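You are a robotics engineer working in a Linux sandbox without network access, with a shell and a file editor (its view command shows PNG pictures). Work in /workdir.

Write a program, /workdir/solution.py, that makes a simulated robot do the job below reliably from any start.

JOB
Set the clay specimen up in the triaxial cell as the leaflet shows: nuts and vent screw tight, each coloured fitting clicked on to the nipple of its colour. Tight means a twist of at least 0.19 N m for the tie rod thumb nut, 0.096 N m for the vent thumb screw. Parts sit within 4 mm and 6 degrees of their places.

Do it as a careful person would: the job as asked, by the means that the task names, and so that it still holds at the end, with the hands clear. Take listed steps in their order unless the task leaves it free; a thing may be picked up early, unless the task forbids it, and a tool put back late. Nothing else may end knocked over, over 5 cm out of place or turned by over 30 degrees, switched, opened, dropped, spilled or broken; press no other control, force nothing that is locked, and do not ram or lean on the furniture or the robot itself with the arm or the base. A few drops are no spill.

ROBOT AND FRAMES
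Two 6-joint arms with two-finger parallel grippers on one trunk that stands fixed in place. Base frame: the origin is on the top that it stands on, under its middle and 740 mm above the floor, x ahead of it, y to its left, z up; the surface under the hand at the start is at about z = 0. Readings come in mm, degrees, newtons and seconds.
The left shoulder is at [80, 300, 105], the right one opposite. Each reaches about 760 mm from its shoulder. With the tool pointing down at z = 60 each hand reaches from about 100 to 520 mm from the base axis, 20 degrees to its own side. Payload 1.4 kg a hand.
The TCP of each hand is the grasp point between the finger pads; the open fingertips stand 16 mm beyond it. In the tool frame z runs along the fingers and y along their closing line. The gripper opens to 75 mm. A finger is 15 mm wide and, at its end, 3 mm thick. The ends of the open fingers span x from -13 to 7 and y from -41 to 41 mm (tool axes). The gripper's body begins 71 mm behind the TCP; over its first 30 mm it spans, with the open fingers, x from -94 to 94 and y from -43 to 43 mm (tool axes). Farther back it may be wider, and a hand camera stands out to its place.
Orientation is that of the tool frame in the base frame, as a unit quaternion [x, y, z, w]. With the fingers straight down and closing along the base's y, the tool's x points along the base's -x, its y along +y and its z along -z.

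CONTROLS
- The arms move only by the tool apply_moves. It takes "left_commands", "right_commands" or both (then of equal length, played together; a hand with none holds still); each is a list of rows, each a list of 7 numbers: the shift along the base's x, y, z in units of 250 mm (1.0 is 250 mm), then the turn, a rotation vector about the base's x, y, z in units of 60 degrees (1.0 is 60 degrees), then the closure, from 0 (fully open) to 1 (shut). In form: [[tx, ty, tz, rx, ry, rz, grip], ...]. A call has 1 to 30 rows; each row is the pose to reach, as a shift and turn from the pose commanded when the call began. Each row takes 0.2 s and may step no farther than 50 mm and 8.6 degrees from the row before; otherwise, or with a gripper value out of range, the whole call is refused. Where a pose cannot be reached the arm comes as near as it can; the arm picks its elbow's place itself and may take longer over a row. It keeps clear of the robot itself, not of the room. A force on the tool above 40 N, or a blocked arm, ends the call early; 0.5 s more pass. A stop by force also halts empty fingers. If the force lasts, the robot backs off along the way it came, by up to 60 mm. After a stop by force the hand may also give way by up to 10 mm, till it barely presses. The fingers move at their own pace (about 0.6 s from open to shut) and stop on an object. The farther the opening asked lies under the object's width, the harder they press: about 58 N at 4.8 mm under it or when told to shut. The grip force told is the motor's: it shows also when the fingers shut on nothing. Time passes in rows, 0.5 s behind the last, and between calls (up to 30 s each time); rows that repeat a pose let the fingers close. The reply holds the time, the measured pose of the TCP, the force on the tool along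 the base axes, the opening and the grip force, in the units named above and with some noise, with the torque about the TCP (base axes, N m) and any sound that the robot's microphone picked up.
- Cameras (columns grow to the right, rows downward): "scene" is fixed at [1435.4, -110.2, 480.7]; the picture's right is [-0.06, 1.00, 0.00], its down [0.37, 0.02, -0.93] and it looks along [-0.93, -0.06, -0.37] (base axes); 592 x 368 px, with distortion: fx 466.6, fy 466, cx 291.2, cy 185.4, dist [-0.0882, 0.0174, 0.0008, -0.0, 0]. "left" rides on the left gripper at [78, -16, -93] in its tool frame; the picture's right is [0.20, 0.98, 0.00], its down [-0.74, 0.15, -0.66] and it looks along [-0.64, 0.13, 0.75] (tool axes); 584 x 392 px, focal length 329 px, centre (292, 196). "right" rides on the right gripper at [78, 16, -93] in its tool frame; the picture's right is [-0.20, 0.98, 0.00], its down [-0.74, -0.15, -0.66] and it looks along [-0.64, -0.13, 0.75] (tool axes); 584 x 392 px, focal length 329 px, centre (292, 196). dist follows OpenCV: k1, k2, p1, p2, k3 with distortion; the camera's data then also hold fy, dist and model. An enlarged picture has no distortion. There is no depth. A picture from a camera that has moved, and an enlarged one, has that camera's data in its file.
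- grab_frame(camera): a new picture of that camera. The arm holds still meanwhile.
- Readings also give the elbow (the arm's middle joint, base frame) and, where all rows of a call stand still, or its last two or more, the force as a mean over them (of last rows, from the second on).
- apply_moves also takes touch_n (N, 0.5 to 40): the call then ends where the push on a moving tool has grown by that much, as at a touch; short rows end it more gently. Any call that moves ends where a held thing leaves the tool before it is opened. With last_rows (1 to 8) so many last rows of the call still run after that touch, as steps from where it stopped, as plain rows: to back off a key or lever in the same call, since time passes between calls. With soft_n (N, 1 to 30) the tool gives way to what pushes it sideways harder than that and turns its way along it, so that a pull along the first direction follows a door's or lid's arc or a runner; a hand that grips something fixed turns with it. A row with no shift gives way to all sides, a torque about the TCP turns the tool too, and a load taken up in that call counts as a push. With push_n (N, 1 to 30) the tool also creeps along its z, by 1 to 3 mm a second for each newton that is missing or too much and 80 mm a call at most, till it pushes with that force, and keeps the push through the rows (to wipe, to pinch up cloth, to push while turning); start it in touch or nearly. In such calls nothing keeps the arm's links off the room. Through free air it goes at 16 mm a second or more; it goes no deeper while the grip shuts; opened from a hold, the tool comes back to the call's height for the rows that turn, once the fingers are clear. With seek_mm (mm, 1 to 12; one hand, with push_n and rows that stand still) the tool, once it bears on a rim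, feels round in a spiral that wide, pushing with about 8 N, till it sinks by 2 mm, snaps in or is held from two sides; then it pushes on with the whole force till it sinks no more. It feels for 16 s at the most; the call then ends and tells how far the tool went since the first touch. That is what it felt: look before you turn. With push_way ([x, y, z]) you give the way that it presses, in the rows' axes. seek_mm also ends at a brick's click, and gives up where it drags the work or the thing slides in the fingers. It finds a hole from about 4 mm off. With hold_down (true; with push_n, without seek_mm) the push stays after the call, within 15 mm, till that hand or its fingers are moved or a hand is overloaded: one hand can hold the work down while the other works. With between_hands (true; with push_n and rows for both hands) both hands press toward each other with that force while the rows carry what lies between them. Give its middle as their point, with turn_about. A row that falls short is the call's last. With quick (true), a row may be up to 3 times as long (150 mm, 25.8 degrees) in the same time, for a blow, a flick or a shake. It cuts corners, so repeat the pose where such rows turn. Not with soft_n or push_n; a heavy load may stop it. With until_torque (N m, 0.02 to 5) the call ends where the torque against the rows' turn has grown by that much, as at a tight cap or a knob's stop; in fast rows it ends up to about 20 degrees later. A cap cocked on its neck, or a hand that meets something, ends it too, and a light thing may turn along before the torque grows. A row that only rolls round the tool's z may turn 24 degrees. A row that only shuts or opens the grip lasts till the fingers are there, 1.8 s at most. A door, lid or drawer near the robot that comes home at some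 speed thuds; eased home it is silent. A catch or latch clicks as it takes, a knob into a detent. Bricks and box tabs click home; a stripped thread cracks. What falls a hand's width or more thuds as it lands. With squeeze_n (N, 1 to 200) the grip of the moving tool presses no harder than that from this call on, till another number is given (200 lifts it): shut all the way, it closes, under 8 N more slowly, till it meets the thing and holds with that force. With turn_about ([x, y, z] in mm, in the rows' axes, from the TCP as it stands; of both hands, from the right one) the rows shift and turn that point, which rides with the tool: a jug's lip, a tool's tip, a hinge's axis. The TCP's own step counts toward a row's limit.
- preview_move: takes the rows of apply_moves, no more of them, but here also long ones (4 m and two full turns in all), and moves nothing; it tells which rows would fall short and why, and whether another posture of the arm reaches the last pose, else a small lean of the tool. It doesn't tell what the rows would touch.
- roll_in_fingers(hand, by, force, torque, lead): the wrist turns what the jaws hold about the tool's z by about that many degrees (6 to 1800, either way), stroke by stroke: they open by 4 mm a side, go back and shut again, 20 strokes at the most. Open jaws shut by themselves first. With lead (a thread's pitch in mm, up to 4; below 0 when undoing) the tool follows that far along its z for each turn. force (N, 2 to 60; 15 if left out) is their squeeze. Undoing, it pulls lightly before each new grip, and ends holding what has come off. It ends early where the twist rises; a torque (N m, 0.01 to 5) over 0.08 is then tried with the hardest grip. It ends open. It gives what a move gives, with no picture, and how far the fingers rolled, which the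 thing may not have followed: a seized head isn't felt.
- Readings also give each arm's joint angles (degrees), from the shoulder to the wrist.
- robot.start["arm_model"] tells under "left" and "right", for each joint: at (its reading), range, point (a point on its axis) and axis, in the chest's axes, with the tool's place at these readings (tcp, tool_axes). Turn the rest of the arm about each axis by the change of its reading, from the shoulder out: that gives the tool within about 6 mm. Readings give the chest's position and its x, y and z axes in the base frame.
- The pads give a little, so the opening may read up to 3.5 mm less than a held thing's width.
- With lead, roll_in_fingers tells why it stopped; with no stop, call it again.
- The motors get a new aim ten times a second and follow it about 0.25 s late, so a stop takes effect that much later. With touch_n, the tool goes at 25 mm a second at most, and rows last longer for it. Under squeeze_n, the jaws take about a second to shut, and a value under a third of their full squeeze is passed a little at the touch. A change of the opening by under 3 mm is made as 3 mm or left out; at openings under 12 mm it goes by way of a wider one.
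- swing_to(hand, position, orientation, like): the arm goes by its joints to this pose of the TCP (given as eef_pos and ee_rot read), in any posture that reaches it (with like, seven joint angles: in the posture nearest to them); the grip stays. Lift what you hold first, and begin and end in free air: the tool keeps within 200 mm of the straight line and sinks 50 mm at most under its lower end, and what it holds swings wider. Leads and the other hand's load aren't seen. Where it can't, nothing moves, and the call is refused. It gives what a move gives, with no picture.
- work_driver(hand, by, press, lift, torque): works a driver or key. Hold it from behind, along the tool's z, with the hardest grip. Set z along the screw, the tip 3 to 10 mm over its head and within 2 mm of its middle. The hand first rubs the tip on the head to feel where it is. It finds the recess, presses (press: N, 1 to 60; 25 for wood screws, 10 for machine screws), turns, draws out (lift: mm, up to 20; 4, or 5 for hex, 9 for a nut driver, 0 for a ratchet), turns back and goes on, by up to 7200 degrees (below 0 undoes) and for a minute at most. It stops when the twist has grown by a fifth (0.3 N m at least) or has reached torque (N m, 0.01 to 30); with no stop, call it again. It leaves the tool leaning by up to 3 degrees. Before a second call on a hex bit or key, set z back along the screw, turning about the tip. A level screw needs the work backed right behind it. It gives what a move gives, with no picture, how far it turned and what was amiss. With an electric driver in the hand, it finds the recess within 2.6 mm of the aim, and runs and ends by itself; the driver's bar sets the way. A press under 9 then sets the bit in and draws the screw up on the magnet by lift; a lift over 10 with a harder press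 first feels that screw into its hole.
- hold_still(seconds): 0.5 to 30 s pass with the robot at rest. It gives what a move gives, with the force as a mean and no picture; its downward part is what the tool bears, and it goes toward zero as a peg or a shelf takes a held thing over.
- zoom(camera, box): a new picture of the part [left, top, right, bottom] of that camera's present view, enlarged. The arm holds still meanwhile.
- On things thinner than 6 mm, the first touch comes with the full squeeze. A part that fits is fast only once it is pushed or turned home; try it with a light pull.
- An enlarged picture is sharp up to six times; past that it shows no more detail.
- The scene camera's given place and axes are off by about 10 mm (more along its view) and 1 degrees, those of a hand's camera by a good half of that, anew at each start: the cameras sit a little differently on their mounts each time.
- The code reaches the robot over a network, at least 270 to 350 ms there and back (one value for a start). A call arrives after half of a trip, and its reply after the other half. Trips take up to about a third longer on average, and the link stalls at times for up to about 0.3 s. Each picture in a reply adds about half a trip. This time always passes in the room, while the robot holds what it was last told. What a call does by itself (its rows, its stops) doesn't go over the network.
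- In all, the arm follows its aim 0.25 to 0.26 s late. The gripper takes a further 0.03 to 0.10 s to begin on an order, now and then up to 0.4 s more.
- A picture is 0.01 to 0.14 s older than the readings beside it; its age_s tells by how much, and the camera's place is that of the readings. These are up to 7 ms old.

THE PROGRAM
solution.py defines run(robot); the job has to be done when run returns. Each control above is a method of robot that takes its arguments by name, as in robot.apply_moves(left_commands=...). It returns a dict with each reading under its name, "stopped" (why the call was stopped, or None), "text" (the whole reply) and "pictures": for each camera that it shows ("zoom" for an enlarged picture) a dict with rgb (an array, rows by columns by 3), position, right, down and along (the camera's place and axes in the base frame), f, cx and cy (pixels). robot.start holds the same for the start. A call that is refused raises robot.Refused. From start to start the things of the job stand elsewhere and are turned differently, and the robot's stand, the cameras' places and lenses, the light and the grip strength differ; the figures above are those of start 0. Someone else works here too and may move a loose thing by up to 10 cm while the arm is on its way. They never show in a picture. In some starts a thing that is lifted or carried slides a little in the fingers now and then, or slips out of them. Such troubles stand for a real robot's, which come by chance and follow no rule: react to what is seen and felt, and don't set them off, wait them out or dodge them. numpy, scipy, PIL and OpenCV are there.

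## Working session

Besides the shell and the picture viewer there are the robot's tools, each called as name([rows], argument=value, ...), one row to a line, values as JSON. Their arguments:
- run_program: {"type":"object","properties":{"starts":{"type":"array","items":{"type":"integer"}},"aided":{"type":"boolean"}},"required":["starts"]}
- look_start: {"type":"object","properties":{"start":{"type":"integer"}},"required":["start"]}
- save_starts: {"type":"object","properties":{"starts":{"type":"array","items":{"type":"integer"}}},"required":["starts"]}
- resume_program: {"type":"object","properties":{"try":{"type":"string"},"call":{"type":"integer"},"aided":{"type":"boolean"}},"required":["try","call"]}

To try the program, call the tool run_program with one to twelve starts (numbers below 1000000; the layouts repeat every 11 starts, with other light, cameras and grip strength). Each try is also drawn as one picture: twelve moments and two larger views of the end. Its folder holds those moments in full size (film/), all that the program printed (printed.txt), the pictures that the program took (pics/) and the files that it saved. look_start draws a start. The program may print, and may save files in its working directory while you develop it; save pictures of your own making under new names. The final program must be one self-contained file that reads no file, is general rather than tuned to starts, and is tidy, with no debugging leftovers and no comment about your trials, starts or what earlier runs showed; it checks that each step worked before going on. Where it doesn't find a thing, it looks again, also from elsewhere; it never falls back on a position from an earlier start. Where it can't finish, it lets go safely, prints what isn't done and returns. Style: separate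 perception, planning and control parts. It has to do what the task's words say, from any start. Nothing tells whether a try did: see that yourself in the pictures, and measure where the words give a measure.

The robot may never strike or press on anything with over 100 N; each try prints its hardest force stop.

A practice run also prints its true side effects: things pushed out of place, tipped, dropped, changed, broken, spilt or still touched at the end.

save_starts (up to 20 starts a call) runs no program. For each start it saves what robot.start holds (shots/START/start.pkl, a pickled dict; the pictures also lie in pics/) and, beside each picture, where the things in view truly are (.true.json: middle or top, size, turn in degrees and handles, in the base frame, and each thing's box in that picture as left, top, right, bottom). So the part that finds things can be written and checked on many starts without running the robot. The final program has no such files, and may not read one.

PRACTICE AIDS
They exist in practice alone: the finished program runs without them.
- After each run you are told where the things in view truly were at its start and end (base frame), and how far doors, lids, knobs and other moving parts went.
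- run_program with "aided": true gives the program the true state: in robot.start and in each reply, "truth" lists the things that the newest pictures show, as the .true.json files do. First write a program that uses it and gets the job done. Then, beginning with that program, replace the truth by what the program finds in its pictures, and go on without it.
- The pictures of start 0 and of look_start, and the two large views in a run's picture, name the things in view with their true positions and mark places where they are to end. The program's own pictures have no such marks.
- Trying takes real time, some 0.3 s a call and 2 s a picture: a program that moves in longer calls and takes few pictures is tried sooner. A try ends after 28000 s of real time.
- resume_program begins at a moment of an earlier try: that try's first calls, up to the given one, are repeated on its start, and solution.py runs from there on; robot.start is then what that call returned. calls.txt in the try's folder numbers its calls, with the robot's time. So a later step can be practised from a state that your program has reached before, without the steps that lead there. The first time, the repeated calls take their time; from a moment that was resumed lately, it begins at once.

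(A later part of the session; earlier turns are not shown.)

run_program(starts=[22,26,29,110,111,119,120,221,223,230], aided=true)

```text
start 22: the program ran to its end; ended at 350 s after 219 calls; force stops 0; side effects: none; picture: runs/062_start22/film.png
truly, at the start (base frame, mm): triaxial cell base middle [466.0, -96.0, 99.0], turned 136.0 degrees; porous disc middle [789.0, -250.0, 20.0], turned 145.0 degrees; porous disc middle [732.0, -209.0, 20.0], turned 145.0 degrees; triaxial specimen middle [587.0, -209.0, 38.0], turned 117.0 degrees; loading pad middle [675.0, -169.0, 24.0], turned 145.0 degrees; cell chamber middle [508.0, -280.0, 71.0], turned 135.0 degrees; cell head middle [676.0, -386.0, 18.0], turned 129.0 degrees; tie rod washer middle [271.0, 20.0, 19.0], turned 146.0 degrees; loading ram middle [81.0, 65.0, 53.0], turned 146.0 degrees; tie rod thumb nut middle [232.0, -38.0, 16.0], turned 146.0 degrees; tie rod thumb nut middle [182.0, -4.0, 16.0], turned 146.0 degrees; tie rod thumb nut middle [133.0, 30.0, 16.0], turned 146.0 degrees; vent thumb screw middle [121.0, 123.0, 35.0], turned 146.0 degrees; cell line coupler middle [354.0, 198.0, 17.0], turned 131.0 degrees; back line coupler middle [445.0, 121.0, 17.0], turned 154.0 degrees; pore pressure sensor middle [304.0, 159.0, 25.0], turned 124.0 degrees
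truly, at the end (base frame, mm): triaxial cell base middle [358.0, 37.0, 110.0], turned 88.0 degrees; porous disc middle [789.0, -250.0, 20.0], turned 145.0 degrees; porous disc middle [732.0, -209.0, 20.0], turned 145.0 degrees; triaxial specimen middle [587.0, -209.0, 38.0], turned 117.0 degrees; loading pad middle [675.0, -169.0, 24.0], turned 145.0 degrees; cell chamber middle [508.0, -280.0, 71.0], turned 135.0 degrees; cell head middle [676.0, -386.0, 18.0], turned 129.0 degrees; loading ram middle [78.0, 70.0, 53.0], turned 151.0 degrees; tie rod thumb nut middle [132.0, 39.0, 16.0], turned 151.0 degrees; vent thumb screw middle [112.0, 131.0, 35.0], turned 151.0 degrees; cell line coupler middle [199.0, -172.0, 17.0], turned 124.0 degrees; back line coupler middle [446.0, 126.0, 17.0], turned 157.0 degrees; pore pressure sensor middle [304.0, 159.0, 25.0], turned 124.0 degrees; leaflet middle [481.0, -502.0, 133.0], turned 136.0 degrees; fittings rack middle [175.0, 56.0, 19.0], turned 151.0 degrees
Stopped: the red cannot go to its seat as it is held. Not done: the red fitting, the blue fitting, the yellow fitting

start 26: the program ran to its end; ended at 299 s after 193 calls; force stops 0; side effects: none; picture: runs/062_start26/film.png
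truly, at the start (base frame, mm): triaxial cell base middle [431.0, -95.0, 99.0], turned 152.0 degrees; porous disc middle [746.0, -243.0, 20.0], turned 140.0 degrees; porous disc middle [692.0, -198.0, 20.0], turned 140.0 degrees; triaxial specimen middle [602.0, -16.0, 38.0], turned 128.0 degrees; loading pad middle [639.0, -153.0, 24.0], turned 140.0 degrees; cell chamber middle [578.0, -234.0, 71.0], turned 144.0 degrees; cell head middle [640.0, -374.0, 18.0], turned 136.0 degrees; loading ram middle [101.0, 49.0, 53.0], turned 162.0 degrees; tie rod thumb nut middle [274.0, -7.0, 16.0], turned 162.0 degrees; tie rod thumb nut middle [217.0, 11.0, 16.0], turned 162.0 degrees; vent thumb screw middle [123.0, 116.0, 35.0], turned 162.0 degrees; cell line coupler middle [336.0, 165.0, 17.0], turned 133.0 degrees; back line coupler middle [461.0, 92.0, 17.0], turned 145.0 degrees; pore pressure sensor middle [421.0, 190.0, 25.0], turned 106.0 degrees; leaflet middle [425.0, -496.0, 133.0], turned 127.0 degrees; disc rest middle [692.0, -198.0, 8.0], turned 140.0 degrees
truly, at the end (base frame, mm): triaxial cell base middle [431.0, -95.0, 99.0], turned 152.0 degrees; porous disc middle [746.0, -243.0, 20.0], turned 140.0 degrees; porous disc middle [692.0, -198.0, 20.0], turned 140.0 degrees; triaxial specimen middle [602.0, -16.0, 38.0], turned 128.0 degrees; loading pad middle [639.0, -153.0, 24.0], turned 140.0 degrees; cell chamber middle [578.0, -234.0, 71.0], turned 144.0 degrees; cell head middle [640.0, -374.0, 18.0], turned 136.0 degrees; tie rod washer middle [296.0, 60.0, 19.0], turned 162.0 degrees; tie rod washer middle [239.0, 78.0, 19.0], turned 162.0 degrees; tie rod washer middle [182.0, 97.0, 19.0], turned 162.0 degrees; loading ram middle [101.0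, 49.0, 53.0], turned 162.0 degrees; tie rod thumb nut middle [274.0, -7.0, 16.0], turned 162.0 degrees; tie rod thumb nut middle [217.0, 11.0, 16.0], turned 162.0 degrees; tie rod thumb nut middle [160.0, 30.0, 16.0], turned 162.0 degrees; vent thumb screw middle [123.0, 116.0, 35.0], turned 162.0 degrees; cell line coupler middle [512.0, -55.0, 44.0], turned 120.0 degrees

start 29: the program ran to its end; ended at 292 s after 187 calls; force stops 0; side effects: none; picture: runs/062_start29/film.png
truly, at the start (base frame, mm): triaxial cell base middle [396.0, -94.0, 99.0], turned 130.0 degrees; porous disc middle [800.0, -287.0, 20.0], turned 144.0 degrees; porous disc middle [743.0, -246.0, 20.0], turned 144.0 degrees; triaxial specimen middle [616.0, -8.0, 38.0], turned 105.0 degrees; loading pad middle [687.0, -205.0, 24.0], turned 144.0 degrees; cell chamber middle [530.0, -196.0, 71.0], turned 130.0 degrees; cell head middle [659.0, -379.0, 18.0], turned 158.0 degrees; tie rod washer middle [303.0, 90.0, 19.0], turned 143.0 degrees; loading ram middle [116.0, 144.0, 53.0], turned 143.0 degrees; tie rod thumb nut middle [261.0, 35.0, 16.0], turned 143.0 degrees; tie rod thumb nut middle [213.0, 71.0, 16.0], turned 143.0 degrees; tie rod thumb nut middle [165.0, 107.0, 16.0], turned 143.0 degrees; vent thumb screw middle [158.0, 200.0, 35.0], turned 143.0 degrees; cell line coupler middle [378.0, 212.0, 17.0], turned 168.0 degrees; back line coupler middle [458.0, 135.0, 17.0], turned 129.0 degrees; pore pressure sensor middle [414.0, 156.0, 25.0], turned 102.0 degrees
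truly, at the end (base frame, mm): triaxial cell base middle [396.0, -94.0, 99.0], turned 130.0 degrees; porous disc middle [800.0, -287.0, 20.0], turned 144.0 degrees; porous disc middle [743.0, -246.0, 20.0], turned 144.0 degrees; triaxial specimen middle [616.0, -8.0, 38.0], turned 105.0 degrees; loading pad middle [687.0, -205.0, 24.0], turned 144.0 degrees; cell chamber middle [530.0, -196.0, 71.0], turned 130.0 degrees; cell head middle [659.0, -379.0, 18.0], turned 158.0 degrees; tie rod washer middle [303.0, 90.0, 19.0], turned 143.0 degrees; tie rod washer middle [255.0, 127.0, 19.0], turned 143.0 degrees; tie rod washer middle [207.0, 163.0, 19.0], turned 143.0 degrees; loading ram middle [116.0, 144.0, 53.0], turned 143.0 degrees; tie rod thumb nut middle [261.0, 35.0, 16.0], turned 143.0 degrees; tie rod thumb nut middle [213.0, 71.0, 16.0], turned 143.0 degrees; tie rod thumb nut middle [165.0, 107.0, 16.0], turned 143.0 degrees; vent thumb screw middle [158.0, 200.0, 35.0], turned 143.0 degrees; cell line coupler middle [487.0, -87.0, 44.0], turned 145.0 degrees

start 110: the program ran to its end; ended at 635 s after 405 calls; force stops 0; side effects: none; picture: runs/062_start110/film.png
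truly, at the start (base frame, mm): triaxial cell base middle [466.0, -96.0, 99.0], turned 136.0 degrees; porous disc middle [789.0, -250.0, 20.0], turned 145.0 degrees; porous disc middle [732.0, -209.0, 20.0], turned 145.0 degrees; triaxial specimen middle [587.0, -209.0, 38.0], turned 117.0 degrees; loading pad middle [675.0, -169.0, 24.0], turned 145.0 degrees; cell chamber middle [508.0, -280.0, 71.0], turned 135.0 degrees; cell head middle [676.0, -386.0, 18.0], turned 129.0 degrees; tie rod washer middle [271.0, 20.0, 19.0], turned 146.0 degrees; loading ram middle [81.0, 65.0, 53.0], turned 146.0 degrees; tie rod thumb nut middle [232.0, -38.0, 16.0], turned 146.0 degrees; tie rod thumb nut middle [182.0, -4.0, 16.0], turned 146.0 degrees; tie rod thumb nut middle [133.0, 30.0, 16.0], turned 146.0 degrees; vent thumb screw middle [121.0, 123.0, 35.0], turned 146.0 degrees; cell line coupler middle [354.0, 198.0, 17.0], turned 131.0 degrees; back line coupler middle [445.0, 121.0, 17.0], turned 154.0 degrees; pore pressure sensor middle [304.0, 159.0, 25.0], turned 124.0 degrees
truly, at the end (base frame, mm): triaxial cell base middle [466.0, -96.0, 99.0], turned 136.0 degrees; porous disc middle [449.0, -117.0, 126.0], turned 139.0 degrees; porous disc middle [447.0, -117.0, 42.0], turned 139.0 degrees; triaxial specimen middle [448.0, -116.0, 84.0], turned 92.0 degrees; loading pad middle [448.0, -117.0, 138.0], turned 127.0 degrees; cell chamber middle [212.0, 216.0, 71.0], turned -158.0 degrees; cell head middle [676.0, -386.0, 18.0], turned 129.0 degrees; tie rod washer middle [271.0, 20.0, 19.0], turned 146.0 degrees; loading ram middle [81.0, 65.0, 53.0], turned 146.0 degrees; tie rod thumb nut middle [232.0, -38.0, 16.0], turned 146.0 degrees; tie rod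 thumb nut middle [182.0, -4.0, 16.0], turned 146.0 degrees; tie rod thumb nut middle [133.0, 30.0, 16.0], turned 146.0 degrees; vent thumb screw middle [121.0, 123.0, 35.0], turned 146.0 degrees; cell line coupler middle [354.0, 198.0, 17.0], turned 131.0 degrees; back line coupler middle [445.0, 121.0, 17.0], turned 154.0 degrees; pore pressure sensor middle [304.0, 159.0, 25.0], turned 124.0 degrees

start 111: the program ran to its end; ended at 195 s after 134 calls; force stops 0; side effects: tx chamber is still touched; picture: runs/062_start111/film.png
truly, at the start (base frame, mm): triaxial cell base middle [415.0, -95.0, 99.0], turned 145.0 degrees; porous disc middle [787.0, -209.0, 20.0], turned 143.0 degrees; porous disc middle [731.0, -167.0, 20.0], turned 143.0 degrees; triaxial specimen middle [572.0, -151.0, 38.0], turned 125.0 degrees; loading pad middle [674.0, -125.0, 24.0], turned 143.0 degrees; cell chamber middle [501.0, -281.0, 71.0], turned 145.0 degrees; cell head middle [666.0, -387.0, 18.0], turned 167.0 degrees; loading ram middle [110.0, 66.0, 53.0], turned 153.0 degrees; tie rod thumb nut middle [272.0, -17.0, 16.0], turned 153.0 degrees; tie rod thumb nut middle [219.0, 10.0, 16.0], turned 153.0 degrees; tie rod thumb nut middle [165.0, 38.0, 16.0], turned 153.0 degrees; vent thumb screw middle [142.0, 128.0, 35.0], turned 153.0 degrees; cell line coupler middle [318.0, 226.0, 17.0], turned 124.0 degrees; back line coupler middle [432.0, 111.0, 17.0], turned 152.0 degrees; pore pressure sensor middle [330.0, 132.0, 25.0], turned 168.0 degrees; leaflet middle [441.0, -508.0, 133.0], turned 126.0 degrees
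truly, at the end (base frame, mm): triaxial cell base middle [415.0, -95.0, 99.0], turned 145.0 degrees; porous disc middle [787.0, -209.0, 20.0], turned 143.0 degrees; porous disc middle [731.0, -167.0, 20.0], turned 143.0 degrees; triaxial specimen middle [572.0, -151.0, 38.0], turned 125.0 degrees; loading pad middle [674.0, -125.0, 24.0], turned 143.0 degrees; cell chamber middle [345.0, -338.0, 228.0], turned 138.0 degrees; cell head middle [666.0, -387.0, 18.0], turned 167.0 degrees; tie rod washer middle [304.0, 45.0, 19.0], turned 153.0 degrees; tie rod washer middle [251.0, 73.0, 19.0], turned 153.0 degrees; loading ram middle [110.0, 66.0, 53.0], turned 153.0 degrees; tie rod thumb nut middle [272.0, -17.0, 16.0], turned 153.0 degrees; tie rod thumb nut middle [219.0, 10.0, 16.0], turned 153.0 degrees; tie rod thumb nut middle [165.0, 38.0, 16.0], turned 153.0 degrees; vent thumb screw middle [142.0, 128.0, 35.0], turned 153.0 degrees; cell line coupler middle [318.0, 226.0, 17.0], turned 124.0 degrees; back line coupler middle [432.0, 111.0, 17.0], turned 152.0 degrees
Stopped: the chamber does not go down on its seat. Not done: setting the chamber aside, setting the specimen aside, setting the loading pad aside, the lower disc, the specimen, the upper disc, the loading pad, putting the disc rest back

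start 119: the program ran to its end; ended at 623 s after 410 calls; force stops 0; side effects: none; picture: runs/062_start119/film.png
truly, at the start (base frame, mm): triaxial cell base middle [413.0, -98.0, 99.0], turned 143.0 degrees; porous disc middle [802.0, -278.0, 20.0], turned 129.0 degrees; porous disc middle [758.0, -223.0, 20.0], turned 129.0 degrees; triaxial specimen middle [641.0, -69.0, 38.0], turned 147.0 degrees; loading pad middle [714.0, -169.0, 24.0], turned 129.0 degrees; cell chamber middle [509.0, -277.0, 71.0], turned 97.0 degrees; cell head middle [656.0, -381.0, 18.0], turned 139.0 degrees; loading ram middle [142.0, 152.0, 53.0], turned 116.0 degrees; tie rod thumb nut middle [224.0, -11.0, 16.0], turned 116.0 degrees; tie rod thumb nut middle [197.0, 43.0, 16.0], turned 116.0 degrees; tie rod thumb nut middle [170.0, 97.0, 16.0], turned 116.0 degrees; vent thumb screw middle [205.0, 183.0, 35.0], turned 116.0 degrees; cell line coupler middle [342.0, 178.0, 17.0], turned 156.0 degrees; back line coupler middle [411.0, 121.0, 17.0], turned 103.0 degrees; pore pressure sensor middle [455.0, 162.0, 25.0], turned 102.0 degrees; leaflet middle [485.0, -531.0, 133.0], turned 137.0 degrees
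truly, at the end (base frame, mm): triaxial cell base middle [413.0, -98.0, 99.0], turned 143.0 degrees; porous disc middle [396.0, -121.0, 126.0], turned 140.0 degrees; porous disc middle [397.0, -121.0, 42.0], turned 140.0 degrees; triaxial specimen middle [396.0, -120.0, 84.0], turned 110.0 degrees; loading pad middle [397.0, -121.0, 138.0], turned 135.0 degrees; cell chamber middle [497.0, 70.0, 71.0], turned 129.0 degrees; cell head middle [656.0, -381.0, 18.0], turned 139.0 degrees; tie rod washer middle [286.0, 21.0, 19.0], turned 116.0 degrees; loading ram middle [142.0, 152.0, 53.0], turned 116.0 degrees; tie rod thumb nut middle [224.0, -11.0, 16.0], turned 116.0 degrees; tie rod thumb nut middle [197.0, 43.0, 16.0], turned 116.0 degrees; tie rod thumb nut middle [170.0, 97.0, 16.0], turned 116.0 degrees; vent thumb screw middle [205.0, 183.0, 35.0], turned 116.0 degrees; cell line coupler middle [342.0, 178.0, 17.0], turned 156.0 degrees; back line coupler middle [411.0, 121.0, 17.0], turned 103.0 degrees; pore pressure sensor middle [455.0, 162.0, 25.0], turned 102.0 degrees

start 120: the program ran to its end; ended at 212 s after 150 calls; force stops 0; side effects: none; picture: runs/062_start120/film.png
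truly, at the start (base frame, mm): triaxial cell base middle [409.0, -94.0, 99.0], turned 145.0 degrees; porous disc middle [815.0, -264.0, 20.0], turned 128.0 degrees; porous disc middle [772.0, -209.0, 20.0], turned 128.0 degrees; triaxial specimen middle [648.0, -73.0, 38.0], turned 166.0 degrees; loading pad middle [729.0, -154.0, 24.0], turned 128.0 degrees; cell chamber middle [545.0, -268.0, 71.0], turned 119.0 degrees; cell head middle [668.0, -375.0, 18.0], turned 141.0 degrees; loading ram middle [123.0, 129.0, 53.0], turned 121.0 degrees; tie rod thumb nut middle [217.0, -26.0, 16.0], turned 121.0 degrees; tie rod thumb nut middle [186.0, 25.0, 16.0], turned 121.0 degrees; tie rod thumb nut middle [155.0, 76.0, 16.0], turned 121.0 degrees; vent thumb screw middle [183.0, 166.0, 35.0], turned 121.0 degrees; cell line coupler middle [400.0, 222.0, 17.0], turned 120.0 degrees; back line coupler middle [493.0, 89.0, 17.0], turned 119.0 degrees; pore pressure sensor middle [453.0, 174.0, 25.0], turned 161.0 degrees; leaflet middle [466.0, -519.0, 133.0], turned 124.0 degrees
truly, at the end (base frame, mm): triaxial cell base middle [409.0, -94.0, 99.0], turned 145.0 degrees; porous disc middle [815.0, -264.0, 20.0], turned 128.0 degrees; porous disc middle [772.0, -209.0, 20.0], turned 128.0 degrees; triaxial specimen middle [648.0, -73.0, 38.0], turned 166.0 degrees; loading pad middle [729.0, -154.0, 24.0], turned 128.0 degrees; cell chamber middle [352.0, 132.0, 71.0], turned 169.0 degrees; cell head middle [668.0, -375.0, 18.0], turned 141.0 degrees; tie rod washer middle [277.0, 10.0, 19.0], turned 121.0 degrees; tie rod washer middle [246.0, 61.0, 19.0], turned 121.0 degrees; loading ram middle [123.0, 129.0, 53.0], turned 121.0 degrees; tie rod thumb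 nut middle [217.0, -26.0, 16.0], turned 121.0 degrees; tie rod thumb nut middle [186.0, 25.0, 16.0], turned 121.0 degrees; tie rod thumb nut middle [155.0, 76.0, 16.0], turned 121.0 degrees; vent thumb screw middle [183.0, 166.0, 35.0], turned 121.0 degrees; cell line coupler middle [400.0, 222.0, 17.0], turned 120.0 degrees; back line coupler middle [493.0, 89.0, 17.0], turned 119.0 degrees
Stopped: the chamber does not go down on its seat. Not done: setting the chamber aside, setting the specimen aside, setting the loading pad aside, the lower disc, the specimen, the upper disc, the loading pad, putting the disc rest back

start 221: the program ran to its end; ended at 1663 s after 939 calls; force stops 0; side effects: none; picture: runs/062_start221/film.png
truly, at the start (base frame, mm): triaxial cell base middle [415.0, -95.0, 99.0], turned 145.0 degrees; porous disc middle [787.0, -209.0, 20.0], turned 143.0 degrees; porous disc middle [731.0, -167.0, 20.0], turned 143.0 degrees; triaxial specimen middle [572.0, -151.0, 38.0], turned 125.0 degrees; loading pad middle [674.0, -125.0, 24.0], turned 143.0 degrees; cell chamber middle [501.0, -281.0, 71.0], turned 145.0 degrees; cell head middle [666.0, -387.0, 18.0], turned 167.0 degrees; tie rod washer middle [304.0, 45.0, 19.0], turned 153.0 degrees; tie rod washer middle [251.0, 73.0, 19.0], turned 153.0 degrees; loading ram middle [110.0, 66.0, 53.0], turned 153.0 degrees; tie rod thumb nut middle [272.0, -17.0, 16.0], turned 153.0 degrees; tie rod thumb nut middle [219.0, 10.0, 16.0], turned 153.0 degrees; tie rod thumb nut middle [165.0, 38.0, 16.0], turned 153.0 degrees; vent thumb screw middle [142.0, 128.0, 35.0], turned 153.0 degrees; cell line coupler middle [318.0, 226.0, 17.0], turned 124.0 degrees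; back line coupler middle [432.0, 111.0, 17.0], turned 152.0 degrees
truly, at the end (base frame, mm): triaxial cell base middle [414.0, -95.0, 99.0], turned 145.0 degrees; porous disc middle [787.0, -209.0, 20.0], turned 143.0 degrees; porous disc middle [731.0, -167.0, 20.0], turned 143.0 degrees; triaxial specimen middle [572.0, -151.0, 38.0], turned 125.0 degrees; loading pad middle [674.0, -125.0, 24.0], turned 143.0 degrees; cell chamber middle [398.0, -117.0, 93.0], turned 175.0 degrees; cell head middle [398.0, -117.0, 182.0], turned 145.0 degrees; tie rod washer middle [456.0, -122.0, 179.0], turned 120.0 degrees; loading ram middle [398.0, -117.0, 169.0], turned 105.0 degrees; tie rod thumb nut middle [365.0, -164.0, 188.0], turned 132.0 degrees; tie rod thumb nut middle [456.0, -122.0, 188.0], turned 160.0 degrees; tie rod thumb nut middle [374.0, -64.0, 188.0], turned -1.0 degrees; vent thumb screw middle [417.0, -90.0, 192.0], turned 122.0 degrees; cell line coupler middle [318.0, 226.0, 17.0], turned 124.0 degrees; back line coupler middle [432.0, 111.0, 17.0], turned 152.0 degrees; pore pressure sensor middle [330.0, 132.0, 25.0], turned 168.0 degrees

start 223: the program ran to its end; ended at 821 s after 484 calls; force stops 0; side effects: tx washer0 is still touched; picture: runs/062_start223/film.png
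truly, at the start (base frame, mm): triaxial cell base middle [413.0, -122.0, 99.0], turned 147.0 degrees; porous disc middle [773.0, -315.0, 20.0], turned 117.0 degrees; porous disc middle [741.0, -253.0, 20.0], turned 117.0 degrees; triaxial specimen middle [631.0, -25.0, 38.0], turned 157.0 degrees; loading pad middle [710.0, -190.0, 24.0], turned 117.0 degrees; cell chamber middle [556.0, -274.0, 71.0], turned 143.0 degrees; cell head middle [644.0, -413.0, 18.0], turned 136.0 degrees; tie rod washer middle [306.0, 62.0, 19.0], turned 145.0 degrees; tie rod washer middle [257.0, 97.0, 19.0], turned 145.0 degrees; loading ram middle [117.0, 111.0, 53.0], turned 145.0 degrees; tie rod thumb nut middle [265.0, 5.0, 16.0], turned 145.0 degrees; tie rod thumb nut middle [216.0, 40.0, 16.0], turned 145.0 degrees; tie rod thumb nut middle [167.0, 75.0, 16.0], turned 145.0 degrees; vent thumb screw middle [158.0, 168.0, 35.0], turned 145.0 degrees; cell line coupler middle [350.0, 212.0, 17.0], turned 169.0 degrees; back line coupler middle [455.0, 73.0, 17.0], turned 161.0 degrees
truly, at the end (base frame, mm): triaxial cell base middle [412.0, -122.0, 99.0], turned 146.0 degrees; porous disc middle [773.0, -315.0, 20.0], turned 117.0 degrees; porous disc middle [741.0, -253.0, 20.0], turned 117.0 degrees; triaxial specimen middle [631.0, -25.0, 38.0], turned 157.0 degrees; loading pad middle [710.0, -190.0, 24.0], turned 117.0 degrees; cell chamber middle [396.0, -145.0, 93.0], turned 159.0 degrees; cell head middle [396.0, -145.0, 182.0], turned 146.0 degrees; tie rod washer middle [354.0, -301.0, 285.0], turned 91.0 degrees; tie rod washer middle [257.0, 97.0, 19.0], turned 145.0 degrees; loading ram middle [117.0, 111.0, 53.0], turned 144.0 degrees; tie rod thumb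 nut middle [265.0, 5.0, 16.0], turned 145.0 degrees; tie rod thumb nut middle [216.0, 40.0, 16.0], turned 145.0 degrees; tie rod thumb nut middle [167.0, 75.0, 16.0], turned 145.0 degrees; vent thumb screw middle [158.0, 168.0, 35.0], turned 144.0 degrees; cell line coupler middle [350.0, 212.0, 17.0], turned 169.0 degrees; back line coupler middle [455.0, 73.0, 17.0], turned 161.0 degrees
Stopped: a pose was out of reach. Not done: washer 1, washer 2, washer 3, starting nut 1, running nut 1 down, starting nut 2, running nut 2 down, starting nut 3, running nut 3 down, tightening nut 3, tightening nut 2, tightening nut 1, tightening nut 3, starting the vent screw, tightening the vent screw, the ram

start 230: the program ran to its end; ended at 1319 s after 725 calls; force stops 0; side effects: none; picture: runs/062_start230/film.png
truly, at the start (base frame, mm): triaxial cell base middle [409.0, -94.0, 99.0], turned 145.0 degrees; porous disc middle [815.0, -264.0, 20.0], turned 128.0 degrees; porous disc middle [772.0, -209.0, 20.0], turned 128.0 degrees; triaxial specimen middle [648.0, -73.0, 38.0], turned 166.0 degrees; loading pad middle [729.0, -154.0, 24.0], turned 128.0 degrees; cell chamber middle [545.0, -268.0, 71.0], turned 119.0 degrees; cell head middle [668.0, -375.0, 18.0], turned 141.0 degrees; loading ram middle [123.0, 129.0, 53.0], turned 121.0 degrees; tie rod thumb nut middle [217.0, -26.0, 16.0], turned 121.0 degrees; tie rod thumb nut middle [186.0, 25.0, 16.0], turned 121.0 degrees; tie rod thumb nut middle [155.0, 76.0, 16.0], turned 121.0 degrees; vent thumb screw middle [183.0, 166.0, 35.0], turned 121.0 degrees; cell line coupler middle [400.0, 222.0, 17.0], turned 120.0 degrees; back line coupler middle [493.0, 89.0, 17.0], turned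 119.0 degrees; pore pressure sensor middle [453.0, 174.0, 25.0], turned 161.0 degrees; leaflet middle [466.0, -519.0, 133.0], turned 124.0 degrees
truly, at the end (base frame, mm): triaxial cell base middle [409.0, -94.0, 99.0], turned 145.0 degrees; porous disc middle [815.0, -264.0, 20.0], turned 128.0 degrees; porous disc middle [772.0, -209.0, 20.0], turned 128.0 degrees; triaxial specimen middle [648.0, -73.0, 38.0], turned 166.0 degrees; loading pad middle [729.0, -154.0, 24.0], turned 128.0 degrees; cell chamber middle [392.0, -117.0, 93.0], turned 146.0 degrees; cell head middle [392.0, -117.0, 182.0], turned 145.0 degrees; tie rod washer middle [450.0, -122.0, 179.0], turned 95.0 degrees; tie rod washer middle [359.0, -164.0, 179.0], turned 91.0 degrees; tie rod washer middle [368.0, -64.0, 178.0], turned 89.0 degrees; loading ram middle [123.0, 129.0, 53.0], turned 121.0 degrees; tie rod thumb nut middle [359.0, -164.0, 188.0], turned 102.0 degrees; tie rod thumb nut middle [451.0, -122.0, 188.0], turned 115.0 degrees; tie rod thumb nut middle [369.0, -64.0, 188.0], turned 3.0 degrees; vent thumb screw middle [183.0, 165.0, 35.0], turned 121.0 degrees; cell line coupler middle [400.0, 222.0, 17.0], turned 120.0 degrees
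Stopped: a pose was out of reach. Not done: starting the vent screw, tightening the vent screw, the ram
```

```bash
cd /workdir; ls logs; for d in logs/062*; do tail -1 $d/log.txt; done; cut -c1-330 logs/062_start22/log.txt | sed -n '1,75p'
```

```text
062_start110
062_start111
062_start119
062_start120
062_start22
062_start221
062_start223
062_start230
062_start26
062_start29
lock0
lock1
lock2
## end t634 c405 real714 cpu64
## end t195 c134 real256 cpu25
## end t623 c410 real707 cpu56
## end t212 c150 real296 cpu30
## end t350 c219 real518 cpu31
## end t1662 c939 real2446 cpu183
## end t821 c484 real1088 cpu48
## end t1319 c725 real2117 cpu97
## end t299 c193 real382 cpu30
## end t292 c187 real397 cpu32
## find_parts() try0 t0 c0 real0
  survey#1 c12  [] 10s doubtful [] headE[-5.9 -2.1 -0.5] specimenE[-4.9 -0.7 -0. ] baseE[-3.3 -0.7 -0. ] yellowE[-0.7 -0.6 -0. ] redE[-0.2 -1.3 -0. ] blueE[-1.3 -0.3 -0. ] chamberE[-5.9 -0.5  0. ]
  call14 t22  right joints allow a turn about the tool's z of: [30.0, -210.0]
  at r[292.8 -50.2 191. ] miss[1.7 2.1 1.3] c14 w75.0 
  call17 t27  right joints allow a turn about the tool's z of: [170.0, -70.0]
  at r[ 331.6 -234.6  177.4] miss[-0.4  0.9  0.4] c17 w75.0 
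  call20 t31  right joints allow a turn about the tool's z of: [110.0, -130.0]
  at r[ 280.3 -137.4  178.9] miss[ 0.7 -1.  -0.8] c20 w75.0 
  call23 t35  right joints allow a turn about the tool's z of: [160.0, -80.0]
  at r[ 352.5 -212.4  210.9] miss[ 1.4 -0.5 -1.2] c23 w75.0 
  call26 t39  right joints allow a turn about the tool's z of: [130.0, -120.0]
  at r[ 312.8 -197.3  191.4] miss[0.5 0.1 1.6] c26 w75.0 
  call29 t43  right joints allow a turn about the tool's z of: [70.0, -170.0]
  at r[ 315.4 -113.1  220.2] miss[ 0.4 -0.5 -0.8] c29 w75.0 
  learnt 6 elbow 44
  call32 t51  right joints allow a turn about the tool's z of: [120.0, -120.0]
  at r[ 349.9 -298.4  298.4] miss[-0.1  1.6  3.4] c32 w75.0 
  call34 t56  left joints allow a turn about the tool's z of: [200.0, -40.0]
  at l[282.9 -94.6 187.5] miss[-1.1  1.  -2.2] c34 w75.0 
  call37 t62  left joints allow a turn about the tool's z of: [40.0, -200.0]
  at l[424.5  76.1 180.5] miss[-0.7 -0.1  0.9] c37 w75.0 
  call40 t66  left joints allow a turn about the tool's z of: [120.0, -120.0]
  at l[301.9 -10.6 180.1] miss[1.8 1.5 0.4] c40 w75.0 
  call43 t71  left joints allow a turn about the tool's z of: [120.0, -120.0]
  at l[350.5  35.6 188.4] miss[-0.5  0.7 -1.4] c43 w75.0 
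  call46 t75  left joints allow a turn about the tool's z of: [80.0, -160.0]
  at l[374.5  25.  212.5] miss[-0.2  1.1 -1.5] c46 w75.0 
  call49 t80  left joints allow a turn about the tool's z of: [160.0, -80.0]
  at l[305.1 -22.4 190.5] miss[2.1 0.4 0.8] c49 w75.0 
  learnt 6 elbow 44
## connect('red',) try0 t81 c51 real125
  call52 t88  left joints allow a turn about the tool's z of: [160.0, -80.0]
  call53 t92  left joints allow a turn about the tool's z of: [90.0, -150.0]
  at l[339.6 209.3  64. ] miss[ 2.4 -2.4 -0.7] c53 w40.0 
  look#2 c56 True [0.86] 1s hand[ 2.5 -0.1  1.4][ 0.5  0.5 -0. ] red[-0.2  0.  -0.1]-0E[-0.5 -1.2 -0.1]
  call57 t97  left joints allow a turn about the tool's z of: [90.0, -150.0]
  call58 t98  left joints allow a turn about the tool's z of: [90.0, -150.0]
  call59 t99  left joints allow a turn about the tool's z of: [90.0, -150.0]
  call60 t100  left joints allow a turn about the tool's z of: [90.0, -150.0]
  call61 t102  left joints allow a turn about the tool's z of: [90.0, -150.0]
  call62 t103  left joints allow a turn about the tool's z of: [90.0, -150.0]
  settle 0.9 3 -0.2,-0.5,-1.2 -0.3,-0.9,-0.9 -0.2,-0.9,-0.9 0.2,-0.2,-0.9
  call63 t105  left joints allow a turn about the tool's z of: [90.0, -150.0]
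  shut 20.0 miss[ 0.3  0.7 -0.9] F57.9
  close_on red az-42 t48 True
  call64 t107  left joints allow a turn about the tool's z of: [90.0, -150.0]
  in_hand#3 c65 True [0.85] 0s grasp[ 0.9 -0.7 -0. ][0.8 0.3 0. ]
  call66 t111  left joints allow a turn about the tool's z of: [110.0, -120.0]
  at l[545.  -71.5  79.1] miss[-0.2  1.4 -4.4] c66 w19.8 
  in_hand#4 c67 True [0.72] 0s grasp[-1.3  0.9 -0.2][-1.  -0.6 -0. ]
  call68 t113  left joints allow a turn about the tool's z of: [110.0, -120.0]
  call69 t114  left joints allow a turn about the tool's z of: [110.0, -120.0]
  call70 t115  left joints allow a turn about the tool's z of: [110.0, -120.0]
  look#5 c73 True [0.67] 1s hand[-0.1  0.4 -0.2][-0.2 -0.7  0.2] grasp[ 0.2 -0.2  0.9][ 2.   3.3 -0. ]E[-3.7 -0.8 -0.1]
  call74 t120  left joints allow a turn about the tool's z of: [110.0, -120.0]
  call75 t121  left joints allow a turn about the tool's z of: [110.0, -120.0]
  call76 t122  left joints allow a turn about the tool's z of: [110.0, -120.0]
  call77 t123  left joints allow a turn about the tool's z of: [110.0, -120.0]
  call78 t124  left joints allow a turn about the tool's z of: [110.0, -120.0]
  call79 t125  left joints allow a turn about the tool's z of: [110.0, -120.0]
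  call80 t126  left joints allow a turn about the tool's z of: [110.0, -120.0]
  call81 t128  left joints allow a turn about the tool's z of: [110.0, -120.0]
  call82 t129  left joints allow a turn about the tool's z of: [110.0, -120.0]
  call83 t130  left joints allow a turn about the tool's z of: [110.0, -120.0]
  call84 t131  left joints allow a turn about the tool's z of: [110.0, -120.0]
  call85 t132  left joints allow a turn about the tool's z of: [110.0, -120.0]
  call86 t133  left joints allow a turn about the tool's z of: [110.0, -120.0]
  call87 t138  left joints allow a turn about the tool's z of: [110.0, -120.0]
  FEEL True miss[-0.5 -0.4 -5.3] after -0.6,1.3,-1.4 0.4,0.5,0.6 0.4,0.5,0.6 -0.7,-0.3,-7.9 -0.3,-0.5,-3.8 0.1,-1.0,-1.8 0.1,-0.9,-0.8 -0.6,-0.4,0.5 -0.8,-0.2,0.1 -0.8,-0.2,1.2 -0.0,-0.2,1.3 -0.2,0.0,1.0 0.0,-0.2,2.4 -0.3,0.0,1.6 -0.3,0.0,3.0 0.2,-0.2,5.2
  insert 
  call88 t139  left joints allow a turn about the tool's z of: [110.0, -120.0]
  descend -0.3,-0.3,0.9
  call89 t142  left joints allow a turn about the tool's z of: [110.0, -120.0]
  press 10 miss[ 0.7 -1.1  2.3] F[ 2.4 -2.1  9.9] 
  call90 t145 stopped in row 8 (left hand): the arm was blocked; the commanded pose is now the measured one left joints allow a turn about the tool's z of: [110.0, -120.0] | stopped in row 8 (left hand): the arm was blocked; the commanded pose is now the measured one
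```

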